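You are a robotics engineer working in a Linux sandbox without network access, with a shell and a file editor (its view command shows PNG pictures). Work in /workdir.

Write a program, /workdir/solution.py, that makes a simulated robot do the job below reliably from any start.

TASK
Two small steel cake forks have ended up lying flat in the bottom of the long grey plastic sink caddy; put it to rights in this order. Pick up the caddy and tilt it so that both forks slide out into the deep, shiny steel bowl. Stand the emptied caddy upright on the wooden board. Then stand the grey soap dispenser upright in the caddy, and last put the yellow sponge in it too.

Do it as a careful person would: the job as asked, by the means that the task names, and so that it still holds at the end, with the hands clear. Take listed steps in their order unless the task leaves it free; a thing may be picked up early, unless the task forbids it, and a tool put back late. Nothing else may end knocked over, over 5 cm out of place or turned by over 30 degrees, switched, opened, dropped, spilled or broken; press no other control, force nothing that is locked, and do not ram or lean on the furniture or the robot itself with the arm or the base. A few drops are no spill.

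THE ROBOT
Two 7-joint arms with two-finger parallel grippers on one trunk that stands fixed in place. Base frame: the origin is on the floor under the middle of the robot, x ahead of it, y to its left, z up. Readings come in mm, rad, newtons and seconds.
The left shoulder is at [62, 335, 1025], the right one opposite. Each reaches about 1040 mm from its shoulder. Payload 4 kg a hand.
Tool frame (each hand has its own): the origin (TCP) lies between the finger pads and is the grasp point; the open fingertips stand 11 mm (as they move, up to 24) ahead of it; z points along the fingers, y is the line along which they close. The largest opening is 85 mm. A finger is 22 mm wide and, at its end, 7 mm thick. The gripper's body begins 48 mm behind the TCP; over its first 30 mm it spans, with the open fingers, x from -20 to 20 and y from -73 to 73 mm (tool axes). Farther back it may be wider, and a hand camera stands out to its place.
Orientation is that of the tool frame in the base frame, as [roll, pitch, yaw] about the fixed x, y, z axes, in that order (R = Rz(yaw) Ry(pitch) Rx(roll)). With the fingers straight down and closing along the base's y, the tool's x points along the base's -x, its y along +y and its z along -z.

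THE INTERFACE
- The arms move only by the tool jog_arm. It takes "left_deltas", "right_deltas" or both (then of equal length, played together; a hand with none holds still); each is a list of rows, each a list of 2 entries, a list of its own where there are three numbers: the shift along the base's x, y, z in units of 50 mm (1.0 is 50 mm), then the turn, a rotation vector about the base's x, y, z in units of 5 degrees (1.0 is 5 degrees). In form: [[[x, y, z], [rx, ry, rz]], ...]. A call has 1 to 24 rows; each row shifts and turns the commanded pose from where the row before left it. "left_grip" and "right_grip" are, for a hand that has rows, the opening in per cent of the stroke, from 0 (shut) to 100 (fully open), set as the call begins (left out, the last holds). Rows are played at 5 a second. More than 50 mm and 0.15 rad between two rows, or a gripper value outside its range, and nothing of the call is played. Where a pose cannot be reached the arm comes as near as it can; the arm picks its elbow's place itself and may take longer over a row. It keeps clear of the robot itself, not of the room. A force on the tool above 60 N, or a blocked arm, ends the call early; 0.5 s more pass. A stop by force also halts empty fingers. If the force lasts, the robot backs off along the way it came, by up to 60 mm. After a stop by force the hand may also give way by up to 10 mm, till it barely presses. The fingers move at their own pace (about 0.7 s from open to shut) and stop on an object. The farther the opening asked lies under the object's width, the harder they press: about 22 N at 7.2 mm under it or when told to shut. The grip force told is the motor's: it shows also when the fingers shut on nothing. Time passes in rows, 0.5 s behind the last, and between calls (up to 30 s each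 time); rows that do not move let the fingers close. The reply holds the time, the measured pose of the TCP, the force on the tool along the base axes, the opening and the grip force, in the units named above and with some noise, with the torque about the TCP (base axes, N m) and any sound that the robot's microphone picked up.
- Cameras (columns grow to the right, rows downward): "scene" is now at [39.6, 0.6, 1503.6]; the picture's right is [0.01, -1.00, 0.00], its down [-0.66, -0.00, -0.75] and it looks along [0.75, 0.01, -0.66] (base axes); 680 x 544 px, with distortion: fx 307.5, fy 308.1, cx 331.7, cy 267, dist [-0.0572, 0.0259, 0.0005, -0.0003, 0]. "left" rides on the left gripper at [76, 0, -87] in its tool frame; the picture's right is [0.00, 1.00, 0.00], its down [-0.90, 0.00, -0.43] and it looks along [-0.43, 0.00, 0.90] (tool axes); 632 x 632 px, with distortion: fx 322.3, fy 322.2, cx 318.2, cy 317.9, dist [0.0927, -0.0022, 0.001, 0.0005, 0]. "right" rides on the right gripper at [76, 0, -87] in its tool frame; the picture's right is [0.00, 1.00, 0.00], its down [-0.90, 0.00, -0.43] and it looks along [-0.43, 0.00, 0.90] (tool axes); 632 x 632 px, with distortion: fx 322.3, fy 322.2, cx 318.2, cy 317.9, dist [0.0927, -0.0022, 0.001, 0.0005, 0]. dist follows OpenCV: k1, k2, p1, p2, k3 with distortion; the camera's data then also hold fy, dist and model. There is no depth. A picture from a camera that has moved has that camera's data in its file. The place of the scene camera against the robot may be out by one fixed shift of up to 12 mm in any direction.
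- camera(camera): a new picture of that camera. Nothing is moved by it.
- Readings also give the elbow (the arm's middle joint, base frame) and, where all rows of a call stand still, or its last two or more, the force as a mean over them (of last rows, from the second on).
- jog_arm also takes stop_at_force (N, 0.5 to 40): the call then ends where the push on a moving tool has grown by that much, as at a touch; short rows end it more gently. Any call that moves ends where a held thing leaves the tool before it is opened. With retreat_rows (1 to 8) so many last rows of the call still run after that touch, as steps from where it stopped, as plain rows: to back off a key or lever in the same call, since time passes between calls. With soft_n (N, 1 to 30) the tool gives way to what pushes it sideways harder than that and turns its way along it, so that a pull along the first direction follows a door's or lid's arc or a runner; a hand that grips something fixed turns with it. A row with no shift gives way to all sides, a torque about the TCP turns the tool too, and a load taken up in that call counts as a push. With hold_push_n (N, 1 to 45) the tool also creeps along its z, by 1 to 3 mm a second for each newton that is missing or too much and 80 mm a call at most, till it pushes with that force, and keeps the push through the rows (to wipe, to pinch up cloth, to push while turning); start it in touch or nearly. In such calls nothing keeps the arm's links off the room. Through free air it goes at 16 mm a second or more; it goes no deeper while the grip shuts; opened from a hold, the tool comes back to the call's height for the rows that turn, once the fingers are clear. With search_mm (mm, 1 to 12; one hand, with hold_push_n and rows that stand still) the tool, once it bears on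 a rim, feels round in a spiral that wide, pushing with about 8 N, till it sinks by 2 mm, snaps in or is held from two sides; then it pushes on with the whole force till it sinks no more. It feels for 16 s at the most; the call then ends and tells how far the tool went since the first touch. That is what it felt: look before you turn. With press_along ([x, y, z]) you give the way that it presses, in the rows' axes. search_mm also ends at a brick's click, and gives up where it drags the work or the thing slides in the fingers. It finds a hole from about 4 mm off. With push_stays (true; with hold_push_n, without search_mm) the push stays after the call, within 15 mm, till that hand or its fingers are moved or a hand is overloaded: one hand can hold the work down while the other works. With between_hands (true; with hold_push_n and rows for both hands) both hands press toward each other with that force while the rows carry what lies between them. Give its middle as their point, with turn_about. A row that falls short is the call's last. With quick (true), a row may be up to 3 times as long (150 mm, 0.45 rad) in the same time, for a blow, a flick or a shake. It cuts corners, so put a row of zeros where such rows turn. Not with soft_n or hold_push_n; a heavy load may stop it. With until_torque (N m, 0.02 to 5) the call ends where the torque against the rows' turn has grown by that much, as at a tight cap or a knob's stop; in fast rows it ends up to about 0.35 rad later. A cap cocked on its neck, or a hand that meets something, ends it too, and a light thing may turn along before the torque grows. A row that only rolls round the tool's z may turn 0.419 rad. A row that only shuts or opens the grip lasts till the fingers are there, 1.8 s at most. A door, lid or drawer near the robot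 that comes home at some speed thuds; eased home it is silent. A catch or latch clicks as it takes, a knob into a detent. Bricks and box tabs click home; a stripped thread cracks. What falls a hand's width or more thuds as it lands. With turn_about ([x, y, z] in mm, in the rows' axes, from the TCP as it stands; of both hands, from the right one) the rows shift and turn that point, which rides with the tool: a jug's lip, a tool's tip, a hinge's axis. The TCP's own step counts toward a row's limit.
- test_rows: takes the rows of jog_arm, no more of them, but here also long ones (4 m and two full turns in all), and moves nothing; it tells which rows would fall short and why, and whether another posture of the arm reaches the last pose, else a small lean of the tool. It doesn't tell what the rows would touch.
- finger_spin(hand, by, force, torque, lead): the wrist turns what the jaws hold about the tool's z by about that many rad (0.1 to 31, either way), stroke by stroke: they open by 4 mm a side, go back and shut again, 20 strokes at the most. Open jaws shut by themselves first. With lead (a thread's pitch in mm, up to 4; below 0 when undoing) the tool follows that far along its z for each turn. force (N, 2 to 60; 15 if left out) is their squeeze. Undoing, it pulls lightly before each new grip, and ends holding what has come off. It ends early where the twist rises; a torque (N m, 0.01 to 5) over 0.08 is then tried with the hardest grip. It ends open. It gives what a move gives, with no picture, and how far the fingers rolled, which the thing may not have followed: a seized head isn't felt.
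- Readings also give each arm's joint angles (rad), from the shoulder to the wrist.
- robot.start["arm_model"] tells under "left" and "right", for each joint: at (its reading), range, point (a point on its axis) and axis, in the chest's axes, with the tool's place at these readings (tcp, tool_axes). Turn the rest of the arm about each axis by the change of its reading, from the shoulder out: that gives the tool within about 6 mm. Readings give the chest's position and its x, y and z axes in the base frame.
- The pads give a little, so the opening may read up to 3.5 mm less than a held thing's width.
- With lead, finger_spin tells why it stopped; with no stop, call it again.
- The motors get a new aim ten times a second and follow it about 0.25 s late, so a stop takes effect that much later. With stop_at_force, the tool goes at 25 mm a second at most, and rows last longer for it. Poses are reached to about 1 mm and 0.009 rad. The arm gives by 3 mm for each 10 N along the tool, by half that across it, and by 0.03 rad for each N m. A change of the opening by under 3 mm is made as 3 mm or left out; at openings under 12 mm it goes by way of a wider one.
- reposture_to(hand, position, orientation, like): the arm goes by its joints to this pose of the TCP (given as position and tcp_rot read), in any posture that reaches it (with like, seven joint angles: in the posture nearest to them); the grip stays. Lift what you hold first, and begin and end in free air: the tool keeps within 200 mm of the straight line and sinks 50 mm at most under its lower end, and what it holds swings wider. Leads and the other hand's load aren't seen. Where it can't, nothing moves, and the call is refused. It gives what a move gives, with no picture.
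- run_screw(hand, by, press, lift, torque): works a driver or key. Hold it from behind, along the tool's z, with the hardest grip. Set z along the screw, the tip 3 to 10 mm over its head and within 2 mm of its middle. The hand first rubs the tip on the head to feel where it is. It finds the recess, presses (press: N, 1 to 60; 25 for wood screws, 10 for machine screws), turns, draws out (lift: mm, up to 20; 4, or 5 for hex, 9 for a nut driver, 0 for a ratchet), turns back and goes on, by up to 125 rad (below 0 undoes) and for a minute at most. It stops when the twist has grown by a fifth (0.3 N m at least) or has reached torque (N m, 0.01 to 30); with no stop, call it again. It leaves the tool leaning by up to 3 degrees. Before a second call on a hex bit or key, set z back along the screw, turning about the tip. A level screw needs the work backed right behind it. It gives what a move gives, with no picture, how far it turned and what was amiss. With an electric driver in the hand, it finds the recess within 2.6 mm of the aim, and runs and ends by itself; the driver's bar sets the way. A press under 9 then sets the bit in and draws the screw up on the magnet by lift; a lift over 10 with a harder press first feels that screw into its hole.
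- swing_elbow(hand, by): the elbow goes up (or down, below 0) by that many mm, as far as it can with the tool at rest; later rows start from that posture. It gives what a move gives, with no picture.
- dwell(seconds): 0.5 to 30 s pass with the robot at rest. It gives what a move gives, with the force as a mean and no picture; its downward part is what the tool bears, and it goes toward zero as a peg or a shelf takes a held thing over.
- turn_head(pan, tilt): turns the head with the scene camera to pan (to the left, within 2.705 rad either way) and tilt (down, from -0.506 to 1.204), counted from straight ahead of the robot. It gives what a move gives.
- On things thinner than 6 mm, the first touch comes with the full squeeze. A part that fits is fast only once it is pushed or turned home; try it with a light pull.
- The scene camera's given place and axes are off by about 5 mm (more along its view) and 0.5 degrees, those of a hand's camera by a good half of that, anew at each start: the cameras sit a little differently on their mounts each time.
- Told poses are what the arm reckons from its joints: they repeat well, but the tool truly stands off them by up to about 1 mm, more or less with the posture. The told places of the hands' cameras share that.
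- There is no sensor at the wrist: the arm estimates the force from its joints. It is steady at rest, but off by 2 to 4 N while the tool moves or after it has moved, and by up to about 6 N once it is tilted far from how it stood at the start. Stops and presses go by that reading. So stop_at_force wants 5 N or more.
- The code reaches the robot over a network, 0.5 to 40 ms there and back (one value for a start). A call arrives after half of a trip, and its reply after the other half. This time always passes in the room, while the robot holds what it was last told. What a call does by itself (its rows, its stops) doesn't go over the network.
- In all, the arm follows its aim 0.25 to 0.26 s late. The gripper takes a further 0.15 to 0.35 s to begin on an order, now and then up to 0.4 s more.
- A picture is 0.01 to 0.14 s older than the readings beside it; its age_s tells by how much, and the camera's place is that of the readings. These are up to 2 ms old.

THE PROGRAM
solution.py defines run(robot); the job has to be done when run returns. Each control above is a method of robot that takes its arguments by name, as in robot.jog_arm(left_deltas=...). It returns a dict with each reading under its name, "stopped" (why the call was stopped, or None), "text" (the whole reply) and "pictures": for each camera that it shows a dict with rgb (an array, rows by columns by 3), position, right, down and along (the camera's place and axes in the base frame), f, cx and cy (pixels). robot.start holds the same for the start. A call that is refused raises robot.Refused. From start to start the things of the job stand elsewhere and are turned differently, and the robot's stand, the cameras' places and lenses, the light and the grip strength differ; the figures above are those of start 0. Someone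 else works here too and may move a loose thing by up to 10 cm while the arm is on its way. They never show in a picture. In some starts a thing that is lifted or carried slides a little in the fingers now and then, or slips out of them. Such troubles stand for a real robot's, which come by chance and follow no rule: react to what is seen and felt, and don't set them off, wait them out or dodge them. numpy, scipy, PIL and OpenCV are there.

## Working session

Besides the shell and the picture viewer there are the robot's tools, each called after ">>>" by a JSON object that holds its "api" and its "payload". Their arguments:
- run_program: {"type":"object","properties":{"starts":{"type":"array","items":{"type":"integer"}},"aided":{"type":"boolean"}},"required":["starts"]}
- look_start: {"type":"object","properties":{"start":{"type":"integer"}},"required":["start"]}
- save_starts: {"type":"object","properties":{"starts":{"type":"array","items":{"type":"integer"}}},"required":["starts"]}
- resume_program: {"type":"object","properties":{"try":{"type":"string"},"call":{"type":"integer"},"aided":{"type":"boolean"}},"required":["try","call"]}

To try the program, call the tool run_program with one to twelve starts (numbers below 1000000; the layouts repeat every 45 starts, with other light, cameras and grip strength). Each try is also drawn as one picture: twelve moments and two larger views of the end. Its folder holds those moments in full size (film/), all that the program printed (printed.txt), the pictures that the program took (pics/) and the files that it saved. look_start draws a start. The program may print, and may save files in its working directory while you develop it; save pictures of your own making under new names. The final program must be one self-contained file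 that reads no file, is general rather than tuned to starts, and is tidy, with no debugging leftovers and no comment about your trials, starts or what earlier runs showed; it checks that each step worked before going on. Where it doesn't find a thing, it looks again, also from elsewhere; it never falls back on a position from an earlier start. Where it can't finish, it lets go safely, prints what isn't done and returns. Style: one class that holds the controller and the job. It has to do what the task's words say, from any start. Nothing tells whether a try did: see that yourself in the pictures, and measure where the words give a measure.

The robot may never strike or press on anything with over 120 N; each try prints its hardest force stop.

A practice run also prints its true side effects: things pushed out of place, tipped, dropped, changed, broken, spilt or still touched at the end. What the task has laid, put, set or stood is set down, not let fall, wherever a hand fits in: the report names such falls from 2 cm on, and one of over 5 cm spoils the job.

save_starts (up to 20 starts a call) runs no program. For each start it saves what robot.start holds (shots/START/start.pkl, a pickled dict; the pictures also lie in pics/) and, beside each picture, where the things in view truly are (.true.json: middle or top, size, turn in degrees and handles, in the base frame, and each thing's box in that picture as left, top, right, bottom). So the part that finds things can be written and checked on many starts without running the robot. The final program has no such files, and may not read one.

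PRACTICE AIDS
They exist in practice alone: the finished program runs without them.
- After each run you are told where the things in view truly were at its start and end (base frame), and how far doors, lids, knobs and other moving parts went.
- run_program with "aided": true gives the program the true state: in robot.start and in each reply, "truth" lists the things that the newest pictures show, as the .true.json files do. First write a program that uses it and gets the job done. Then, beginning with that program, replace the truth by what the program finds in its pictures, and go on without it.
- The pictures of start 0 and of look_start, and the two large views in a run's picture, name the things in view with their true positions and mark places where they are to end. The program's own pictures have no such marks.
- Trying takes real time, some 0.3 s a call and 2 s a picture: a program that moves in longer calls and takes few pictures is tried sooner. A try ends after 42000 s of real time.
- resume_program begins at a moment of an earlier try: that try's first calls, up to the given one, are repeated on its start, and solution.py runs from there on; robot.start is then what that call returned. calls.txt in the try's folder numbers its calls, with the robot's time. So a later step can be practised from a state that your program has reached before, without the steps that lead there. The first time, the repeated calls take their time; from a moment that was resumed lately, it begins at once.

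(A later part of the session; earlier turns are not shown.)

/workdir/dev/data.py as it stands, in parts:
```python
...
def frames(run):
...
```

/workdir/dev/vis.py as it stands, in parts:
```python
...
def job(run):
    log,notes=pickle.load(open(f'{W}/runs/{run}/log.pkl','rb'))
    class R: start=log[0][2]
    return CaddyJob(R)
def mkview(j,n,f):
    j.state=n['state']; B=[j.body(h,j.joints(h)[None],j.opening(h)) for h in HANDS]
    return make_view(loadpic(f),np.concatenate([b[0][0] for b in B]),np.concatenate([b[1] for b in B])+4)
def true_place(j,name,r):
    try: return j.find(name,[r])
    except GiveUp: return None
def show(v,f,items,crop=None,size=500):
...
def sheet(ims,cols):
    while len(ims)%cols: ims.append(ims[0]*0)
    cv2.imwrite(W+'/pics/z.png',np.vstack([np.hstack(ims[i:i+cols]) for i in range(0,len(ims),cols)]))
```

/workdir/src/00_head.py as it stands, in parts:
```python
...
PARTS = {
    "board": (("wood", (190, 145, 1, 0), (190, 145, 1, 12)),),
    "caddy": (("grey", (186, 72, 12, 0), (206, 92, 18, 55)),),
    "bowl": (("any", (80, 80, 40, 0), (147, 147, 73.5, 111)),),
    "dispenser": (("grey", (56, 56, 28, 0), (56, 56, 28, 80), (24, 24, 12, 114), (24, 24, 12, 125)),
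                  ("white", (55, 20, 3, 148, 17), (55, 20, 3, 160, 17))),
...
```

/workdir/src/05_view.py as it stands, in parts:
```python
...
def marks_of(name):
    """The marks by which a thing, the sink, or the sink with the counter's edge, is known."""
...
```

```bash
cd /workdir && cat src/40_job.py
```

```text
    # ----------------------------------------------------------------------------- looking

    def free_hands(self):
        return [hand for hand in HANDS if not self.held or self.held[1] != hand]

    def look_at(self, point, distance, views=()):
        """Pictures of a point by a free hand, from another side than the views given."""
        heading, lean = combinations(range(0, 360, 30), (5, 20, 35, 48))
        tools = tool_pose(point, heading, lean) @ pose((-60, 0, 87 - distance))
        extra = 0.1 * lean
        for view in views:
            extra += (8 - np.linalg.norm(tools[:, :3, 3] - view["position"], axis=1) / 35).clip(0)
        hand = self.go_to_best(self.free_hands(), tools, extra)
        if not hand:
            return []
        view = self.snap(hand)
        self.rest(hand)
        return [view]

    def overview(self):
        return [self.snap(camera) for camera in ("scene", *HANDS)]

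    def survey(self):
        """Finds the kitchen's fittings and all the things of the job."""
        self.register()
        for hand in HANDS:
            self.rest(hand)
        head, *views = self.overview()
        for number, point in enumerate(apply(self.room, SURVEY)):
            views += self.look_at(point, 400)
            if number < 2:
                continue
            for name in SOLIDS:
                place = self.find(name, views) if name not in self.things else None
                if place is not None:
                    self.things[name] = place
            if len(self.things) == len(SOLIDS):
                return self.calibrate_head(head)
        raise GiveUp("cannot find the " + ", ".join(set(SOLIDS) - set(self.things)))

    def locate(self, name, views):
        """Brings a thing's place up to date, with more pictures if these do not show it."""
        prior = self.things.pop(name, None)
        points = list(apply(self.room, SURVEY))
        if prior is not None:
            points = [apply(prior, [(0, 0, 40)])[0]] * 2 + points
        place = self.find(name, views, prior)
        while place is None and points:
            views = views + self.look_at(points.pop(0), 400, views)
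            place = self.find(name, views, prior)
        if place is None:
            raise GiveUp(f"cannot find the {name}")
        self.things[name] = place

    def has_moved(self, name, views, tolerance):
        """Locates a thing anew and tells whether it is off where it was thought to be."""
        corners = combinations((-40, 40), (-20, 20), (0,)).T if name != "bowl" else [(0, 0, 0)]
        before = apply(self.things[name], corners)
        self.locate(name, views)
        return np.linalg.norm(apply(self.things[name], corners) - before, axis=1).max() > tolerance

    def is_holding(self, name, hand):
        return self.opening(hand) > HOLDS[name].least and self.state[hand + "_grip_force"] > 2

    def check_load(self):
        """Makes sure that the thing is still held and measures how; gives how far it has slid."""
        name, hand, grip = self.held
        if not self.is_holding(name, hand):
            self.held = None
            del self.things[name]
            raise Mishap(f"the {name} slipped out")
        self.held = name, hand, self.measure_load()
        return np.linalg.norm(inverse(self.held[2])[:3, 3] - inverse(grip)[:3, 3])

    # ----------------------------------------------------------------------------- the job

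    @staticmethod
    def grips_for(name, grasps):
        """The thing's poses in the tool frame; the caddy's x points away from the hand."""
        grips = inverse(grasps)
        return grips @ pose(yaw=180.0 * (grasps[..., 0, 3] > 0)) if name == "caddy" else grips

    def options_for(self, name):
        def onward(hand, q, tools, grasps):
            if name == "caddy" and not self.poured:
                return self.plan_pour(hand, q, tools, self.grips_for(name, grasps))[0]
            return self.plan_delivery(hand, q, tools, self.grips_for(name, grasps), name)[0]

        grasps, liking = self.grasps(name)
        tools = self.things[name] @ grasps
        for tried in self.tried:
            liking = liking + 12 * ((np.linalg.norm((tools - tried)[:, :3, 3], axis=1) < 20)
                                    & (np.linalg.norm(turn_between(tried, tools), axis=1) < 0.3))
        return self.plan_grasp(name, grasps, liking, HOLDS[name].wide, onward)

    def rate_ends(self):
        """Prices each end of the caddy for the dispenser by how well the sponge goes in after it."""
        dispenser, costs = self.things["dispenser"], []
        for end in (1, -1):
            self.things["dispenser"] = self.things["caddy"] @ pose((end * DISPENSER_SEAT, 0, CADDY_WALL), 90)
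            options = self.options_for("sponge")
            costs.append(min(options[0][0], 70) if options else 100)
        self.things["dispenser"], self.end_costs = dispenser, np.array(costs) - min(costs)

    def pick_up(self, name):
        """Takes a thing and lifts it clear of where it stood."""
        hold = HOLDS[name]
        for cost, hand, q, grasp in self.options_for(name)[:6]:
            if self.travel(hand, q, hold.wide):
                break
        else:
            raise Mishap(f"no way to reach the {name}")
        print("grasp", name, hand, round(cost), grasp[:3, 3].round(), tilt_of(grasp).round())
        self.tried.append(self.things[name] @ grasp)
        standoff = self.tool(hand)
        try:
            self.close_on(name, hand, grasp)
        except Mishap:
            self.grip(hand, hold.wide)
            self.follow(hand, standoff, stride=15)
            raise
        self.held = name, hand, self.grips_for(name, inverse(self.things[name]) @ self.tool(hand))
        self.things[name] = self.tool(hand) @ self.held[2]
        self.follow(hand, shifted(self.tool(hand), (0, 0, 35)), stride=8)
        if self.check_load() > 10:
            raise Mishap(f"the {name} slid in the fingers")

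    def close_on(self, name, hand, grasp):
        """Goes in along the fingers, looking twice more on the way, and shuts them on a thing."""
        planned = self.things[name]
        goal = planned @ grasp
        for distance in (STANDOFF, 40):
            if not self.follow(hand, backed(goal, distance), stride=20):
                raise Mishap(f"the way to the {name} is blocked")
            place = self.find(name, [self.snap(hand)], self.things[name])
            if place is None:
                raise Mishap(f"the {name} is no longer there")
            self.things[name] = place
            change = inverse(planned) @ place
            if np.linalg.norm(change[:3, 3]) > 20 or abs(yaw_of(change)) > (30 if name == "dispenser" else 12):
                raise Mishap(f"the {name} has moved")
            goal = (place @ pose(yaw=-yaw_of(change)) if name == "dispenser" else place) @ grasp
        if not self.follow(hand, np.array([backed(goal, 35), goal]), stride=5, stop_at_force=12):
            raise Mishap(f"the fingers ran into something at the {name}")
        self.grip(hand, HOLDS[name].squeeze)
        if not self.is_holding(name, hand):
            raise Mishap(f"the fingers missed the {name}")

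    def pour(self):
        """Tilts the held caddy over the bowl until no fork is left in it."""
        _, hand, _ = self.held
        for _ in range(5):
            cost, paths, headings = self.plan_pour(
                hand, self.joints(hand)[None], self.tool(hand)[None], self.held[2][None])
            if cost[0] >= UNFIT:
                raise Mishap("no way to the bowl")
            arrived = self.follow(hand, paths[0, :-1], stride=22, sweep=0.08)
            self.check_load()
            if not self.has_moved("bowl", self.overview(), 20) and arrived:
                break
        else:
            raise Mishap("cannot bring the caddy to the bowl")
        self.tilt(headings[0], POUR_TILTS[:2])
        self.tilt(headings[0], POUR_TILTS[2:])
        away_from_fingers = 1 if inverse(self.held[2])[1, 3] > 0 else -1
        for cant in (20, 10, -15, 0):
            place = self.tool(hand) @ self.held[2]
            self.poured = tilt_of(place) > 85 and not self.sees_forks(place, [self.snap(hand)])
            if self.poured:
                return
            self.tilt(headings[0], SHAKE_TILTS, cant * away_from_fingers * np.hanning(len(SHAKE_TILTS)) ** 0.3)
        raise Mishap("the forks stay in the caddy")

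    def tilt(self, heading, tilts, cants=0.0):
        """Takes the held caddy through some tilts over the bowl, as far as there is room for that."""
        _, hand, grip = self.held
        for goal in self.pouring_poses(heading, tilts, cants) @ inverse(grip):
            _, cost = self.trace(hand, self.joints(hand)[None], goal[None, None], CADDY_WALL, ("caddy", grip))
            if cost[0] >= UNFIT or not self.follow(hand, goal, stride=8, sweep=0.035):
                break
        self.call("dwell", seconds=0.7)
        self.check_load()

    def deliver(self, support, goals=None):
        """Carries the held thing to its place, lowers it till it stands and lets it go."""
        name, hand, _ = self.held
        for _ in range(5):
            cost, paths = self.plan_delivery(hand, self.joints(hand)[None], self.tool(hand)[None],
                                             self.held[2][None], name, goals)
            if cost[0] >= UNFIT:
                break
            goal = paths[0, -1] @ self.held[2]
            arrived = self.follow(hand, paths[0, :-3], stride=22, sweep=0.08)
            self.check_load()
            if support:
                before = self.things[support]
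                if self.has_moved(support, self.overview(), 15):
                    continue
                goal = self.things[support] @ inverse(before) @ goal
            if arrived and self.lower(goal):
                return self.let_go()
        raise Mishap(f"cannot set the {name} down")

    def lower(self, goal):
        """Lowers the held thing to a pose; if it meets something above that, lifts it again."""
        name, hand, grip = self.held
        top, end = self.tool(hand), goal @ inverse(grip)
        height = max(top[2, 3] - end[2, 3], 12)
        above = shifted(end, (0, 0, height))
        self.follow(hand, above, stride=10, sweep=0.04)
        if self.follow(hand, shifted(end, (0, 0, 12)), stride=5, stop_at_force=10):
            self.follow(hand, shifted(end, (0, 0, -3)), stride=2, stop_at_force=7)
        gap = self.tool(hand)[2, 3] - end[2, 3]
        print(" down", round(gap, 1))
        if gap < 12:
            return True
        self.follow(hand, above, stride=10)
        self.check_load()
        return False

    def let_go(self):
        name, hand, grip = self.held
        self.things[name], self.held = self.tool(hand) @ grip, None
        self.grip(hand, width_between_pads(name, grip) + HOLDS[name].release)
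        self.follow(hand, backed(self.tool(hand), STANDOFF), stride=15)

    def put_back(self):
        """Sets the held thing down where it came from, or else on the counter nearby."""
        name, hand, grip = self.held
        origin = self.things[name]
        offset = (self.tool(hand) @ grip - origin)[:3, 3]
        if np.linalg.norm(offset) < 60 and (offset[2] < 6 or self.lower(origin)):
            return self.let_go()
        x, y, yaw = combinations(range(-120, 121, 60), range(-120, 121, 60), range(0, 360, 30))
        places = pose(np.c_[x, y, 0 * x + COUNTER] + origin[:3, 3] * (1, 1, 0), yaw_of(origin) + yaw)
        feet = apply(inverse(self.room) @ places, load_spheres(name)[:, :3])
        self.deliver(None, (places, np.hypot(x, y) / 20 + UNFIT * ~on_counter(feet, 30).all(1), ()))

    def make_safe(self):
        """Sets down what is held and takes both hands away."""
        try:
            if self.held:
                self.put_back()
        except Mishap:
            if self.held:
                name, hand, grip = self.held
                drop = lowest(self.tool(hand) @ grip, name) - COUNTER
                self.follow(hand, shifted(self.tool(hand), (0, 0, -drop)), stride=5, stop_at_force=7)
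                self.let_go()
        for hand in HANDS:
            self.rest(hand)

    def is_placed(self, name):
        """Whether a thing, as last seen, stands where the job wants it."""
        support = "board" if name == "caddy" else "caddy"
        within = inverse(self.things[support]) @ self.things[name]
        x, y, z = apply(within, [(0, 0, 15)])[0]
        if name == "caddy":
            return self.poured and np.hypot(x, y) < 35 and tilt_of(within) < 8
        return abs(x) < 80 and abs(y) < 25 and z < 45 and (name == "sponge" or tilt_of(within) < 10)

    def inspect(self, name):
        """Looks into the caddy from above and tells whether a thing's step is done."""
        views = self.look_at(apply(self.things["caddy"], [(0, 0, 40)])[0], 330) + self.overview()
        for other in SOLIDS:
            self.locate(other, views)
        if self.sees_forks(self.things["caddy"], views[:1]):
            self.poured = False
        return self.is_placed(name)

    def errand(self, name):
        """Takes a thing to its place, trying again after mishaps."""
        for _ in range(8):
            try:
                if name == "dispenser":
                    self.rate_ends()
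                self.pick_up(name)
                if name == "caddy" and not self.poured:
                    self.pour()
                self.deliver("board" if name == "caddy" else "caddy")
                if self.inspect(name):
                    return
            except Mishap as mishap:
                print(f"Trying again: {mishap}.")
                self.make_safe()
                self.locate(name, self.overview())
                if self.is_placed(name):
                    return
        raise GiveUp(f"the {name} is not in its place")

    def run(self):
        try:
            self.survey()
            for name in HOLDS:
                self.errand(name)
        except GiveUp as trouble:
            print("Not done:", trouble)
        self.make_safe()
```

```bash
cd /workdir && cat src/20_plan.py
```

```text
    # ---------------------------------------------------------------------------- planning

    def penalty(self, gap, comfortable):
        """Nothing for a comfortable gap, rising as it narrows, unfit once it is gone.

        A plan that was made before a grasp has to hold after it, so then a little less will do.
        """
        tight = (1 - gap / comfortable).clip(0)
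        return np.where(tight > (1.15 if self.held else 1), UNFIT - gap, 10 * tight ** 2 + 12 * tight ** 8)

    def surroundings(self, hand):
        """The blocks of everything that stays put while this hand works."""
        other = HANDS[hand == "left"]
        centres, radii = self.body(other, self.joints(other)[None], self.opening(other))
        bulky = around(centres[0, radii > 14], radii[radii > 14] + 10)
        unseen = UNSEEN if len(self.things) < len(SOLIDS) else ()
        return np.concatenate([blocks(self.room, FITTINGS + unseen), blocks(pose(), [*TRUNK, *bulky])])

    def crowding(self, centres, radii, fixed, near=(), absent=()):
        """The cost of an arm's spheres for coming close to the room or to things.

        They may come as close as they like to the things in near; those in absent are left out.
        """
        worktop, bulky = blocks(self.room, WORKTOP), radii > 10
        cost = self.penalty(clearance(centres[:, bulky], radii[bulky], worktop) - 6, 30)
        cost += self.penalty(clearance(centres[:, ~bulky], radii[~bulky], worktop) - 1, 3)
        cost += self.penalty(clearance(centres, radii, fixed), 40)
        for name, place in self.things.items():
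            if name not in absent:
                gap = clearance(centres, radii, solid(name, place))
                cost += self.penalty(gap + 1, 6) if name in near else self.penalty(gap, 30)
        return cost

    def strain(self, hand, q, opening, fixed, load=None, near=(), absent=()):
        """The cost of postures; load is a carried thing's name and its poses in the tool frame."""
        centres, radii = self.body(hand, q, opening)
        low, high = self.arms[hand]["range"].T
        cost = self.penalty(np.minimum(q - low, high - q).min(1) - 0.04, 0.4)
        cost += self.penalty(q[:, 3] - 0.3, 0.4) + self.penalty(centres[:, 4, 2] - 1120, 120)
        if load:
            spheres = load_spheres(load[0])
            carried = apply(self.forward(hand, q)[0] @ load[1], spheres[:, :3])
            absent = (*absent, load[0])
            cost += self.penalty(clearance(carried, spheres[:, 3], fixed) + 12, 50)
            for name in set(self.things) - {*absent, *near}:
                gap = clearance(carried, spheres[:, 3], solid(name, self.things[name]))
                cost += self.penalty(gap + 3, 45)
        return cost + self.crowding(centres, radii, fixed, near, absent)

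    def trace(self, hand, q, paths, opening, load=None, cost=0.0, **scene):
        """Follows paths (n, t, 4, 4) in thought; gives the last postures and the costs so far."""
        q, total = q.copy(), np.zeros(len(q)) + cost
        fixed = self.surroundings(hand)
        for goals in paths.swapaxes(0, 1):
            live = np.flatnonzero(total < UNFIT)
            if not len(live):
                break
            q[live], miss = self.solve(hand, q[live], goals[live], 3)
            carried = load and (load[0], np.broadcast_to(load[1], (len(q), 4, 4))[live])
            cost = self.strain(hand, q[live], opening, fixed, carried, **scene)
            total[live] += np.where((cost >= UNFIT) | (miss > 3), UNFIT, cost / 5)
        return q, total

    def routes(self, hand, goal):
        """Ways through joint space from here to a posture, the best first."""
        here, opening = self.joints(hand), self.opening(hand)
        low, high = self.arms[hand]["range"].T
        fixed = self.surroundings(hand)
        share = np.linspace(0, 1, 11)[:, None]
        for spread, count in ((0.0, 1), (0.3, 150), (0.6, 400)):
            middle = self.random.uniform(0.2, 0.8, (count, 1)) * (goal - here) + here
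            middle = (middle + spread * self.random.normal(size=(count, 7))).clip(low + 0.1, high - 0.1)
            steps = np.concatenate([here + (middle - here)[:, None] * share,
                                    middle[:, None] + (goal - middle)[:, None] * share], 1)
            costs = self.strain(hand, steps.reshape(-1, 7), opening, fixed).reshape(count, -1)
            easiest = np.maximum(np.minimum.accumulate(costs, axis=1), costs[:, -1:])
            length = np.linalg.norm(np.diff(steps, axis=1), axis=2).sum(1)
            cost = 1.5 * (costs - easiest).max(1) + length + (costs >= UNFIT).sum(1)
            for best in cheapest(cost, 2):
                if spread == 0 and cost[best] - length[best] < 2:
                    yield [goal]
                elif spread:
                    yield [middle[best], goal]

    def travel(self, hand, goal, opening=None):
        """Takes an empty hand through free air to a posture; tells whether it got there."""
        if opening is not None and abs(self.opening(hand) - opening) > 3:
            self.grip(hand, opening)
        for _ in range(3):
            route = next(self.routes(hand, goal), None)
            if route is None:
                return False
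            if all(self.swing(hand, stop) for stop in route):
                return True
        return False

    def swing(self, hand, goal):
        """Goes straight through joint space, in legs so short that the arm takes no other way."""
        here = self.joints(hand)
        legs = int(np.abs(goal - here)[:6].max() / 0.7) + 1
        for stop in np.linspace(here, goal, legs + 1)[1:]:
            tool = self.forward(hand, stop[None])[0][0]
            try:
                reply = self.call("reposture_to", hand=hand, position=tool[:3, 3].tolist(),
                                  orientation=Rotation.from_matrix(tool[:3, :3]).as_euler("xyz").tolist(),
                                  like=stop.tolist())
            except self.robot.Refused:
                return False
            if reply["stopped"]:
                return False
        return np.abs(self.joints(hand) - goal).max() < 0.5

    def go_to_best(self, hands, tools, extra):
        """Takes one of the hands to whichever of some poses is easiest; gives that hand or None."""
        options = []
        for hand in hands:
            index, q = self.postures(hand, tools)
            if len(index):
                cost = self.strain(hand, q, self.opening(hand), self.surroundings(hand)) + extra[index]
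                cost += 0.7 * np.linalg.norm(q - self.joints(hand), axis=1)
                options += [(cost[best], hand, q[best]) for best in cheapest(cost, 3)]
        for _, hand, q in sorted(options, key=lambda option: option[0]):
            if self.travel(hand, q):
                return hand
        return None

    def rest(self, hand):
        """Takes a hand up and aside, open, with its camera facing the work."""
        if hand in self.rests and self.is_at(hand, self.rests[hand]):
            return
        if self.opening(hand) < STROKE - 5:
            self.grip(hand, STROKE)
        x, y, z = combinations((300, 380, 460), (360, 440), (1240, 1300))
        places = np.c_[x, y * (1 if hand == "left" else -1), z]
        dx, dy, dz = (apply(self.room, SURVEY[:1]) - places).T
        lean = np.degrees(np.arctan2(np.hypot(dx, dy), -dz)).clip(None, 50)
        if self.go_to_best([hand], tool_pose(places, np.degrees(np.arctan2(dy, dx)), lean), x / 100):
            self.rests[hand] = self.tool(hand)

    def plan_grasp(self, name, grasps, liking, opening, onward):
        """Chooses hand, posture and grasp (a tool pose in the thing's frame) for a whole errand.

        onward(hand, postures, tool poses, the thing's poses in the tool) prices what follows.
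        """
        options = []
        for hand in HANDS:
            tools = self.things[name] @ grasps
            index, first = self.postures(hand, backed(tools, STANDOFF))
            if not len(index):
                continue
            tools = tools[index]
            q, cost = self.trace(hand, first, glide(backed(tools, STANDOFF), tools, 5), opening,
                                 near=(name,))
            cost += liking[index]
            ranked = cheapest(cost, len(cost))
            kinds = np.c_[index, np.round(q[:, 2] / 0.8), np.sign(q[:, 5]), np.round(q[:, 6] / 3)][ranked]
            keep = ranked[np.sort(np.unique(kinds, axis=0, return_index=True)[1])][:24]
            if len(keep):
                rest = onward(hand, q[keep], tools[keep], grasps[index[keep]])
                options += [(total, hand, first[k], grasps[index[k]])
                            for k, total in zip(keep, cost[keep] + rest) if total < UNFIT]
        return sorted(options, key=lambda option: option[0])

    def carrying(self, hand, name, tools, grips, ends, floors, long_way, inward):
        """Paths of a tool that take a thing up, across, and to an end that is in the air.

        On its way it swings in toward the shoulder by inward mm, where the arm has more room.
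        """
        begins = tools @ grips
        lifted = raised(begins, name, np.maximum(floors, lowest(begins, name)))
        across = glide(lifted, ends, 14, long_way == 1)
        toward = (self.arms[hand]["points"][1] - across[..., :3, 3]) * (1, 1, 0)
        bow = inward[:, None] * np.sin(np.linspace(0, np.pi, 15)[1:])
        across = shifted(across, toward * (bow / np.linalg.norm(toward, axis=-1))[..., None])
        heights = np.linspace(lowest(lifted, name), lowest(ends, name), 15).T[:, 1:]
        places = np.concatenate([begins[:, None], glide(begins, lifted, 3), raised(across, name, heights)], 1)
        angle = np.linalg.norm(turn_between(begins, ends), axis=1)
        effort = 0.7 * np.where(long_way, 2 * np.pi - angle, angle) + inward / 60
        effort += UNFIT * long_way * (angle < 1.8)
        return self.drawn_in(hand, places @ inverse(grips)[:, None])[:, 1:], effort

    def reach(self, hand, tools):
        """From the shoulder to the wrist, for poses of the tool."""
        return backed(tools, WRIST)[..., :3, 3] - self.arms[hand]["points"][1]

    def drawn_in(self, hand, paths):
        """Paths of a tool, moved toward the shoulder where they stretch the arm between their ends."""
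        reach = self.reach(hand, paths)
        ends = np.linalg.norm(reach[:, [0, -1]], axis=-1).T
        most = np.linspace(*ends, paths.shape[1]).T.clip(EASY_REACH)
        share = np.sqrt((most ** 2 - reach[..., 2] ** 2).clip(0) / (reach[..., :2] ** 2).sum(-1))
        return shifted(paths, reach * (1, 1, 0) * (share.clip(None, 1) - 1)[..., None])

    def plan_delivery(self, hand, q, tools, grips, name, goals=None):
        """For each start, the cheapest way to carry a thing to one of the goals and let go.

        Gives the costs and the tool's paths; their last three poses lower the thing.
        """
        width = width_between_pads(name, grips).max()
        wide = width + HOLDS[name].release
        spheres = hand_spheres(wide)
        goals, liking, near = goals or self.goals(name, grips)
        goals = np.broadcast_to(goals, (len(q), *goals.shape[-3:]))
        liking = np.broadcast_to(liking, goals.shape[:2])
        ends = (goals @ inverse(grips)[:, None]).reshape(-1, 4, 4)
        reach = np.linalg.norm(self.reach(hand, ends), axis=1)
        rough = self.crowding(apply(ends, spheres[:, :3]), spheres[:, 3], self.surroundings(hand),
                              near, (name,))
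        rough += self.penalty(FULL_REACH - reach, 90) + self.penalty(reach - 270, 120)
        rough += 0.7 * np.linalg.norm(turn_between(np.repeat(tools, goals.shape[1], 0), ends), axis=1)
        count = min(goals.shape[1], max(6, 48 // len(q)))
        chosen = np.argsort(rough.reshape(len(q), -1) + liking, axis=1)[:, :count]
        start, rank, rise, long_way, inward = combinations(
            range(len(q)), range(count), CARRY_HEIGHTS, (0, 1), (0, 120)).astype(int)
        goal = start, chosen[start, rank]
        above = raised(goals[goal], name, np.maximum(COUNTER + rise, lowest(goals[goal], name) + 75))
        paths, effort = self.carrying(hand, name, tools[start], grips[start], above, COUNTER + rise,
                                      long_way, inward)
        paths = np.concatenate([paths, glide(above, goals[goal], 3) @ inverse(grips)[start, None]], 1)
        load = (name, grips[start])
        q, cost = self.trace(hand, q[start], paths[:, :-3], width, load, cost=effort // UNFIT * UNFIT)
        q, cost = self.trace(hand, q, paths[:, -3:], width, load, cost, near=near)
        away = glide(paths[:, -1], backed(paths[:, -1], STANDOFF), 5)
        _, cost = self.trace(hand, q, np.concatenate([paths[:, -1:], away], 1), wide, None, cost,
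                             near=near, absent=(name,))
        cost += liking[goal] + effort + rise / 100
        best = best_of_each(cost, len(chosen), 1)
        return cost[best], paths[best]

    def pouring_poses(self, heading, tilts, cant=0.0):
        """Poses of the caddy with its lower end over the near side of the bowl's mouth.

        With a cant it also leans sideways by that many degrees.
        """
        bowl = self.things["bowl"][:3, 3]
        hinge = pose(bowl, np.asarray(heading, float)[..., None]) @ pose((-POUR_BACK, 0, 0), roll=cant)
        places = hinge @ pose(pitch=tilts) @ pose((CADDY_WALL - CADDY[0] / 2, 0, -CADDY_WALL))
        return raised(places, "caddy", bowl[2] + BOWL_HEIGHT + POUR_GAP)

    def plan_pour(self, hand, q, tools, grips):
        """For each start, the cheapest way to pour and then to reach the board.

        Gives the costs, the tool's paths to the start of the pour and the pour's headings.
        """
        starts = len(q)
        start, heading, rise, long_way, inward = combinations(
            range(starts), range(0, 360, 15), (70, BOWL_HEIGHT + 20), (0, 1), (0, 120)).astype(int)
        pours = self.pouring_poses(heading, POUR_TILTS)
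        paths, effort = self.carrying(hand, "caddy", tools[start], grips[start], pours[:, 0],
                                      COUNTER + rise, long_way, inward)
        steepest = np.maximum(POUR_TILTS[0], tilt_of(tools @ grips)[start]) + 3
        spills = tilt_of(paths @ grips[start, None]).max(1) > steepest
        paths = np.concatenate([paths, pours[:, 1:] @ inverse(grips)[start, None]], 1)
        too_far = np.linalg.norm(self.reach(hand, paths), axis=-1).max(1) > FULL_REACH
        q, cost = self.trace(hand, q[start], paths, CADDY_WALL, ("caddy", grips[start]),
                             UNFIT * (spills | too_far | (effort >= UNFIT)))
        cost += effort
        keep = best_of_each(cost, starts, max(1, 12 // starts))
        cost[keep] += self.plan_delivery(hand, q[keep], paths[keep, -1], grips[start[keep]], "caddy")[0]
        best = keep[best_of_each(cost[keep], starts, 1)]
        return cost[best], paths[best, :1 - len(POUR_TILTS)], heading[best]

    def grasps(self, name):
        """Tool poses in a thing's frame by which it can be taken, and a cost for each."""
        if name == "caddy":
            end, side, lean, flipped = combinations((0, 180), (-1, 1), (15, 25, 35, 45), (0, 1))
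            angle = np.radians(lean)
            height = CADDY[2] - np.minimum(48 * np.cos(angle) - 20 * np.sin(angle) - 12, 12)
            along = FORK_ROOM - 24 * np.sin(angle) - 11 * np.cos(angle)
            wall = np.array(CADDY[:2]) / 2 - CADDY_WALL / 2 - 1
            turn = pose(yaw=180 * flipped)
            by_side = tool_pose(np.c_[along, side * wall[1], height], 0, lean) @ turn
            by_end = tool_pose(np.c_[0 * side - wall[0], 0 * side, height], 90 * side, lean) @ turn
            liking = 0.04 * np.abs(lean - 30) + 3 * flipped
            return (np.concatenate([pose(yaw=end) @ by_side, pose(yaw=end) @ by_end]),
                    np.r_[liking, liking + 5])
        if name == "dispenser":
            height, heading, lean = combinations((72, 124), range(0, 360, 10), (40, 50, 60, 70, 80))
            return (tool_pose(np.c_[0 * height, 0 * height, height], heading, lean),
                    0.005 * (lean - 65) ** 2 + 30 * (height > 100))
        side, skew, lean = combinations(range(0, 360, 90), (-15, 0, 15), (-25, -12, 0, 12, 24, 36, 46, 56))
        return tool_pose((0, 0, 30), side + skew, lean), 0.08 * np.abs(lean - 5) + 0.4 * np.abs(skew)

    def goals(self, name, grips):
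        """Where a thing may end, a cost for each place, and what the hand comes near there."""
        if name == "caddy":
            yaw = np.arange(0, 360, 15)
            return (self.things["board"] @ pose((0, 0, BOARD[2]), yaw),
                    12 * np.abs(np.sin(np.radians(yaw))), ("board",))
        caddy = self.things["caddy"]
        if name == "dispenser":
            end, yaw = combinations((-1, 1), range(0, 360, 15))
            inward = (-end * np.cos(np.radians(yaw))).clip(0)
            return (caddy @ pose(np.c_[DISPENSER_SEAT * end, 0 * end, 0 * end + CADDY_WALL], yaw),
                    3 * inward + np.where(end > 0, *self.end_costs), ("caddy", "board"))
        end = -np.sign((inverse(caddy) @ self.things["dispenser"])[0, 3])
        along, heading, lean, roll = combinations(
            (30, 40, 50), range(0, 360, 90), (-12, 0, 12, 24, 36), (-10, 0, 10))
        places = caddy @ tool_pose((0, 0, 0), heading, lean) @ pose(roll=roll) @ grips[:, None]
        middles = apply(caddy, np.c_[along * end, 0 * along, 0 * along])
        places = shifted(places, middles - apply(places, [(0, 0, SPONGE[2] / 2)])[..., 0, :])
        corners = apply(inverse(caddy) @ places, load_spheres(name)[:, :3])
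        room = np.min(np.array(CADDY_INSIDE) / 2 - np.abs(corners[..., :2]), axis=(-1, -2)) - 4
        slope = np.degrees(np.arccos(np.abs(places[..., 2, :3]).max(-1).clip(None, 1)))
        return (raised(places, name, caddy[2, 3] + CADDY_WALL + 2),
                0.05 * np.abs(along - 44) + 0.2 * slope + self.penalty(room, 10), ("caddy", "board", "dispenser"))
```

```bash
cd /workdir && cat dev/common.py dev/data.py dev/vis.py dev/ed.py dev/v3.py; ls runs | head -50
```

```text
import json,pickle,os,sys
import numpy as np, cv2
W='/workdir'
def truth(s):
    T={}
    for c in ['scene','left','right']:
        j=json.load(open(f'{W}/shots/{s}/pics/000_{c}.true.json'))
        for t in j['things']:
            if 'centre' in t: T[t['name']]=t
    return T
def start(s): return pickle.load(open(f'{W}/shots/{s}/start.pkl','rb'))
def Rz(a): c,s=np.cos(a),np.sin(a); return np.array([[c,-s,0],[s,c,0],[0,0,1.]])
def room(s):
    "returns R,t with p_room=R p+t"
    sp=truth(s)['dish sponge']['centre']
    if sp[1]>-500: return Rz(-np.pi/4),np.zeros(3)
    return np.eye(3),np.array([450-sp[0],0,0.])
def loadpic(path):
    p=json.load(open(path[:-4]+'.json')); p['rgb']=cv2.imread(path)[:,:,::-1].copy()
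    for k in('position','right','down','along','dist'): p[k]=np.array(p[k],float)
    return p
def proj(p,P):
    P=np.asarray(P,float); d=P-p['position']
    z=d@p['along']; x=d@p['right']/z; y=d@p['down']/z
    k1,k2,p1,p2,k3=p['dist']; r2=x*x+y*y; f=1+k1*r2+k2*r2*r2+k3*r2**3
    xd=x*f+2*p1*x*y+p2*(r2+2*x*x); yd=y*f+p1*(r2+2*y*y)+2*p2*x*y
    u=np.stack([p['f']*xd+p['cx'],p['fy']*yd+p['cy']],-1)
    u[(z<1)|(r2>3)]=-1e4
    return u
def ray(p,uv):
    K=np.array([[p['f'],0,p['cx']],[0,p['fy'],p['cy']],[0,0,1]])
    n=cv2.undistortPoints(np.asarray(uv,float).reshape(-1,1,2),K,np.asarray(p['dist'],float)).reshape(-1,2)
    d=n[:,:1]*p['right']+n[:,1:]*p['down']+p['along']
    return d/np.linalg.norm(d,axis=1,keepdims=True)
def toroom(p,s):
    R,t=room(s); q=dict(p); q['position']=R@p['position']+t
    for k in('right','down','along'): q[k]=R@p[k]
    return q
def tri(rays):
    A=np.zeros((3,3));b=np.zeros(3)
    for o,d in rays:
        M=np.eye(3)-np.outer(d,d);A+=M;b+=M@o
    return np.linalg.solve(A,b)
from common import *
import glob
def frames(run):
    "yields (log index, note, reply, picture path)"
    log,notes=pickle.load(open(f'{W}/runs/{run}/log.pkl','rb'))
    fs=sorted(f for f in glob.glob(f'{W}/runs/{run}/pics/*.png') if not os.path.basename(f).startswith('000'))
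    idx=[i for i,l in enumerate(log) if l[0]=='camera']
    assert len(fs)==len(idx),(run,len(fs),len(idx))
    for i,f in zip(idx,fs):
        assert log[i][1]['camera'] in f
        yield i,notes[i],log[i][2],f
RUNS=sorted(os.path.basename(r) for r in glob.glob(W+'/runs/0*') if os.path.basename(r)>='008' and os.path.exists(r+'/log.pkl'))
from data import *
import types
from scipy import spatial
exec(''.join(open(W+'/src/'+f).read() for f in('00_head.py','05_view.py','10_ctl.py','20_plan.py','30_aided.py')))
def job(run):
    log,notes=pickle.load(open(f'{W}/runs/{run}/log.pkl','rb'))
    class R: start=log[0][2]
    return CaddyJob(R)
def mkview(j,n,f):
    j.state=n['state']; B=[j.body(h,j.joints(h)[None],j.opening(h)) for h in HANDS]
    return make_view(loadpic(f),np.concatenate([b[0][0] for b in B]),np.concatenate([b[1] for b in B])+4)
def true_place(j,name,r):
    try: return j.find(name,[r])
    except GiveUp: return None
def show(v,f,items,crop=None,size=500):
    im=(255*(cv2.imread(f)/255.)**.7*(.6+.4*v.layers[...,3:])).astype(np.uint8); M=np.array([[1.,0,0],[0,1,0]])*size/680
    if crop is not None:
        u=project(v,crop[0][None])[0]; k=size/(crop[1]*v.focus[0]/np.linalg.norm(crop[0]-v.frame[:3,3])); k=max(k,size/640); M=np.array([[k,0,size/2-k*u[0]],[0,k,size/2-k*u[1]]])
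    im=cv2.warpAffine(im,M,(size,size),flags=cv2.INTER_CUBIC)
    for rows,P,c in items:
        p=outline(v,rows,P[None]).points
        for u in project(v,p)@M[:,:2].T+M[:,2]: cv2.circle(im,tuple((u*8).astype(int).tolist()),10,c,-1,cv2.LINE_AA,3)
    cv2.putText(im,f.split('/')[-3][4:]+' '+f.split('/')[-1][:-4],(4,14),0,.45,(0,255,255))
    return im
def sheet(ims,cols):
    while len(ims)%cols: ims.append(ims[0]*0)
    cv2.imwrite(W+'/pics/z.png',np.vstack([np.hstack(ims[i:i+cols]) for i in range(0,len(ims),cols)]))
def edit(p,*pairs):
    p='/workdir/'+p; s=open(p).read()
    for a,b in pairs:
        assert a in s,(p,a)
        s=s.replace(a,b)
    open(p,'w').write(s)
def between(p,a,b,new):
    p='/workdir/'+p; s=open(p).read(); i=s.index(a); k=s.index(b,i) if b else len(s)
    open(p,'w').write(s[:i]+new+s[k:])
# fingers as the hand cameras see them
from vis import *
ims=[]
def finger_marks(w,x=22,t=7,dz=0,dy=0,L=37):
    tip=fingertip(w)+dz
    return np.concatenate([placed(np.array(hull_marks(hull_of([(x,t,.5,tip-L),(x,t,.5,tip)]),'dark',4)),pose((0,s*(w/2+t/2+dy),0))) for s in(-1,1)])
if __name__=='__main__':
  for run in ['009_start3','010_start34']:
    j=job(run); i,n,r,f=[x for x in frames(run) if x[1]['camera']=='right'][0]; j.state=n['state']
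    v=make_view(loadpic(f),np.zeros((0,3)),np.zeros(0)); T=j.tool('right')
    for s in(-1,1): ims.append(show(v,f,[(finger_marks(85),T,(0,0,255))],(apply(T,[(0,s*46,-5)])[0],70),600))
  sheet(ims,2)
003_start4
004_start4
005_start4
006_start12
006_start16
007_start16
008_start0
008_start1
008_start16
008_start19
008_start30
008_start8
009_start15
009_start2
009_start22
009_start27
009_start3
009_start31
009_start34
009_start7
010_start10
010_start13
010_start15
010_start18
010_start2
010_start34
010_start5
010_start7
010_start76
010_start9
```

```bash
cd /workdir/dev && export OMP_NUM_THREADS=1 && cat > v4.py <<'EOF'
from vis import *
run=sys.argv[1]
for i,n,r,f in frames(run):
    print(i,n['camera'],n['held'] and n['held'][0],n['stack'][:3],os.path.basename(f))
EOF
python v4.py 010_start34; cat fake.py | head -80; cat runfake.sh
```

```text
8 scene None ['overview', 'survey', 'run'] 010_scene.png
9 left None ['overview', 'survey', 'run'] 011_left.png
10 right None ['overview', 'survey', 'run'] 012_right.png
13 right None ['look_at', 'survey', 'run'] 015_right.png
17 right None ['look_at', 'survey', 'run'] 020_right.png
21 right None ['look_at', 'survey', 'run'] 025_right.png
28 right None ['close_on', 'pick_up', 'errand'] 035_right.png
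30 right None ['close_on', 'pick_up', 'errand'] 037_right.png
34 right caddy ['measure_load', 'check_load', 'pick_up'] 042_right.png
37 right caddy ['measure_load', 'check_load', 'pour'] 046_right.png
38 scene caddy ['overview', 'pour', 'errand'] 047_scene.png
39 left caddy ['overview', 'pour', 'errand'] 048_left.png
40 right caddy ['overview', 'pour', 'errand'] 049_right.png
43 right caddy ['measure_load', 'check_load', 'tilt'] 052_right.png
46 right caddy ['measure_load', 'check_load', 'tilt'] 056_right.png
47 right caddy ['pour', 'errand', 'run'] 057_right.png
50 right caddy ['measure_load', 'check_load', 'deliver'] 061_right.png
51 scene caddy ['overview', 'deliver', 'errand'] 062_scene.png
52 left caddy ['overview', 'deliver', 'errand'] 063_left.png
53 right caddy ['overview', 'deliver', 'errand'] 064_right.png
60 right None ['look_at', 'inspect', 'errand'] 073_right.png
64 scene None ['overview', 'inspect', 'errand'] 078_scene.png
65 left None ['overview', 'inspect', 'errand'] 079_left.png
66 right None ['overview', 'inspect', 'errand'] 080_right.png
73 right None ['close_on', 'pick_up', 'errand'] 089_right.png
75 right None ['close_on', 'pick_up', 'errand'] 091_right.png
79 right dispenser ['measure_load', 'check_load', 'pick_up'] 096_right.png
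82 right dispenser ['measure_load', 'check_load', 'deliver'] 100_right.png
83 scene dispenser ['overview', 'deliver', 'errand'] 101_scene.png
84 left dispenser ['overview', 'deliver', 'errand'] 102_left.png
85 right dispenser ['overview', 'deliver', 'errand'] 103_right.png
93 right None ['look_at', 'inspect', 'errand'] 113_right.png
97 scene None ['overview', 'inspect', 'errand'] 117_scene.png
98 left None ['overview', 'inspect', 'errand'] 118_left.png
99 right None ['overview', 'inspect', 'errand'] 119_right.png
108 right None ['close_on', 'pick_up', 'errand'] 129_right.png
110 right None ['close_on', 'pick_up', 'errand'] 132_right.png
114 right sponge ['measure_load', 'check_load', 'pick_up'] 136_right.png
116 right sponge ['measure_load', 'check_load', 'deliver'] 139_right.png
117 scene sponge ['overview', 'deliver', 'errand'] 140_scene.png
118 left sponge ['overview', 'deliver', 'errand'] 141_left.png
119 right sponge ['overview', 'deliver', 'errand'] 142_right.png
126 right None ['look_at', 'inspect', 'errand'] 150_right.png
129 scene None ['overview', 'inspect', 'errand'] 153_scene.png
130 left None ['overview', 'inspect', 'errand'] 154_left.png
131 right None ['overview', 'inspect', 'errand'] 155_right.png
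from common import *
import time,io,contextlib
exec(''.join(open(W+'/src/'+f).read() for f in('00_head.py','10_ctl.py','20_plan.py','30_aided.py','40_job.py')))
N=CaddyJob.NAMES; H={'caddy':27.5,'dispenser':62.5,'sponge':15,'bowl':55,'board':6}
class Fake:
    class Refused(Exception): pass
    def __init__(s,n,seed=0):
        s.start=start(n); s.start['truth']=list(truth(n).values()); s.st={k:v for k,v in s.start.items() if k!='pictures'}
        s.j=j=CaddyJob(s); j.register(); s.P={k:j.find(k,[{'truth':s.start['truth']}]) for k in N}; s.held=None; s.calls=0; s.pics=0; s.worst={}
        if seed:
            r=np.random.default_rng(seed*100+n)
            for k in N:
                for _ in range(200):
                    a=r.uniform(0,6.28); p=shifted(s.P[k],r.uniform(30,100)*np.array([np.cos(a),np.sin(a),0]))@pose(yaw=r.uniform(-20,20))
                    b=np.array(SOLIDS[k],float); pts=combinations(np.linspace(b[:,0].min(),b[:,1].max(),5),np.linspace(b[:,2].min(),b[:,3].max(),5),(6,60)).T*(.85 if k in('bowl',) else 1)
                    C=apply(p,pts)[None]; R=np.zeros(len(pts)); rp=apply(inverse(j.room),C[0])
                    B=np.concatenate([blocks(j.room,FITTINGS)]+[blocks(s.P[o],SOLIDS[o]) for o in N if o!=k])
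                    if clearance(C,R,B)[0]>8 and not ((rp[:,0]<5)&(rp[:,1]>-5)).any() and np.hypot(rp[:,0]-SINK[0],rp[:,1]-SINK[1]).min()>185: s.P[k]=p; break
    def note(s,*a): pass
    def put(s,h,q):
        T=s.j.forward(h,q[None])[0][0]; s.st=dict(s.st); s.st[h+'_joint angles']=q.tolist(); s.st[h+'_position']=T[:3,3].tolist(); s.st[h+'_tcp_rot']=Rotation.from_matrix(T[:3,:3]).as_euler('xyz').tolist(); s.j.state=s.st
        if s.held and s.held[1]==h: s.P[s.held[0]]=T@s.held[2]
        C,R=s.j.body(h,q[None],s.j.opening(h))
        for k,B in [('room',blocks(s.j.room,FITTINGS))]+[(k,blocks(s.P[k],SOLIDS[k])) for k in('bowl',)]: s.worst[k]=min(s.worst.get(k,999),round(clearance(C,R,B)[0]))
    def jog_arm(s,**k):
        s.calls+=1; s.st=dict(s.st,text='',stopped=None); s.j.state=s.st
        for h in HANDS:
            if h+'_grip' in k:
                w=k[h+'_grip']*.85; T=s.j.tool(h)
                if s.held and s.held[1]==h and w>s.st[h+'_grip_width']: s.P[s.held[0]]=shifted(s.P[s.held[0]],(0,0,3)); s.held=None
                elif w<s.st[h+'_grip_width']:
                    for n,wd in(('sponge',43),('dispenser',55),('caddy',6)):
                        l=apply(inverse(s.P[n]),[T[:3,3]])[0]
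                        if w<wd and abs(l[2])<135 and (np.hypot(*l[:2])<15 if n!='caddy' else abs(l[0])<105 and abs(l[1])<48 and l[2]<60): w=wd; s.held=(n,h,inverse(T)@s.P[n]); break
                s.st[h+'_grip_width']=w; s.st[h+'_grip_force']=20*bool(s.held)
            T=s.j.tool(h)
            for d,w in k.get(h+'_deltas',[]):
                assert np.linalg.norm(d)<=1.001 and np.linalg.norm(w)*5<=8.6
                T=shifted(T,np.array(d)*50); T[:3,:3]=Rotation.from_rotvec(np.radians(w)*5).as_matrix()@T[:3,:3]
                q,m=s.j.solve(h,s.j.joints(h)[None],T[None],5); s.put(h,q[0])
                if m[0]>3: s.st['text']='out of reach'; print('OUT OF REACH'); break
        return s.st
    def reposture_to(s,hand,position,orientation,like):
        s.calls+=1; s.st=dict(s.st,text='',stopped=None)
        for q in np.linspace(s.j.joints(hand),like,6)[1:]: s.put(hand,q)
        return s.st
    def camera(s,camera):
        s.pics+=1; T=[]
        for k,p in s.P.items():
            t=dict(name=N[k],centre=apply(p,[(0,0,H[k])])[0].tolist(),yaw=yaw_of(p)+90*(k=='dispenser'),tilt=tilt_of(p)*(k!='sponge'),foot_top_z=[p[2,3],0]); T.append(t)
        return dict(truth=T,pictures={camera:dict(position=s.j.tool(camera)[:3,3] if camera!='scene' else np.zeros(3))})
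    def __getattr__(s,n): return lambda **k: s.st
if __name__=='__main__':
    seed=int(os.environ.get('SEED',0))
    for n in map(int,sys.argv[1:]):
        f=Fake(n,seed); t=time.time(); o=io.StringIO()
        with contextlib.redirect_stdout(sys.stdout if os.environ.get('V') else o): CaddyJob(f).run()
        L=o.getvalue().splitlines()
        print(n,f.calls,f.pics,list(f.worst.values()),' '.join(l.split()[2][0]+l.split()[3] for l in L if l.startswith('grasp')),sorted({l for l in L if l[0] in'TNO'}),flush=True)
#!/bin/bash
export OMP_NUM_THREADS=1
(SEED=$1 python3 fake.py $(seq 0 34) > /tmp/a.txt 2>&1 &  SEED=$2 python3 fake.py $(seq 0 34) > /tmp/b.txt 2>&1; wait)
f(){ sed "s/Trying again://g; s/Not done: the//; s/is not in its place/FAIL/; s/no way to reach the/noway/g; s/[]['.,]//g" $1 | cut -d' ' -f1,4- | cut -c1-$2; }
paste <(f /tmp/a.txt 60) <(f /tmp/b.txt 90)
```

```bash
cd /workdir/dev && export OMP_NUM_THREADS=1 && cat > v5.py <<'EOF'
from vis import *
run=sys.argv[1]; want=[int(a) for a in sys.argv[2:]]
j=job(run); ims=[]
for i,n,r,f in frames(run):
    if i in want:
        v=mkview(j,n,f); it=[]
        for name in PARTS:
            p=true_place(j,name,r)
            if p is not None: it.append((marks_of(name),p,(0,0,255)))
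        ims.append(show(v,f,it,size=480))
sheet(ims,4)
EOF
python v5.py 010_start34 8 9 10 13 17 21 28 30 34 37 43 47
```

```text
(no output)
```

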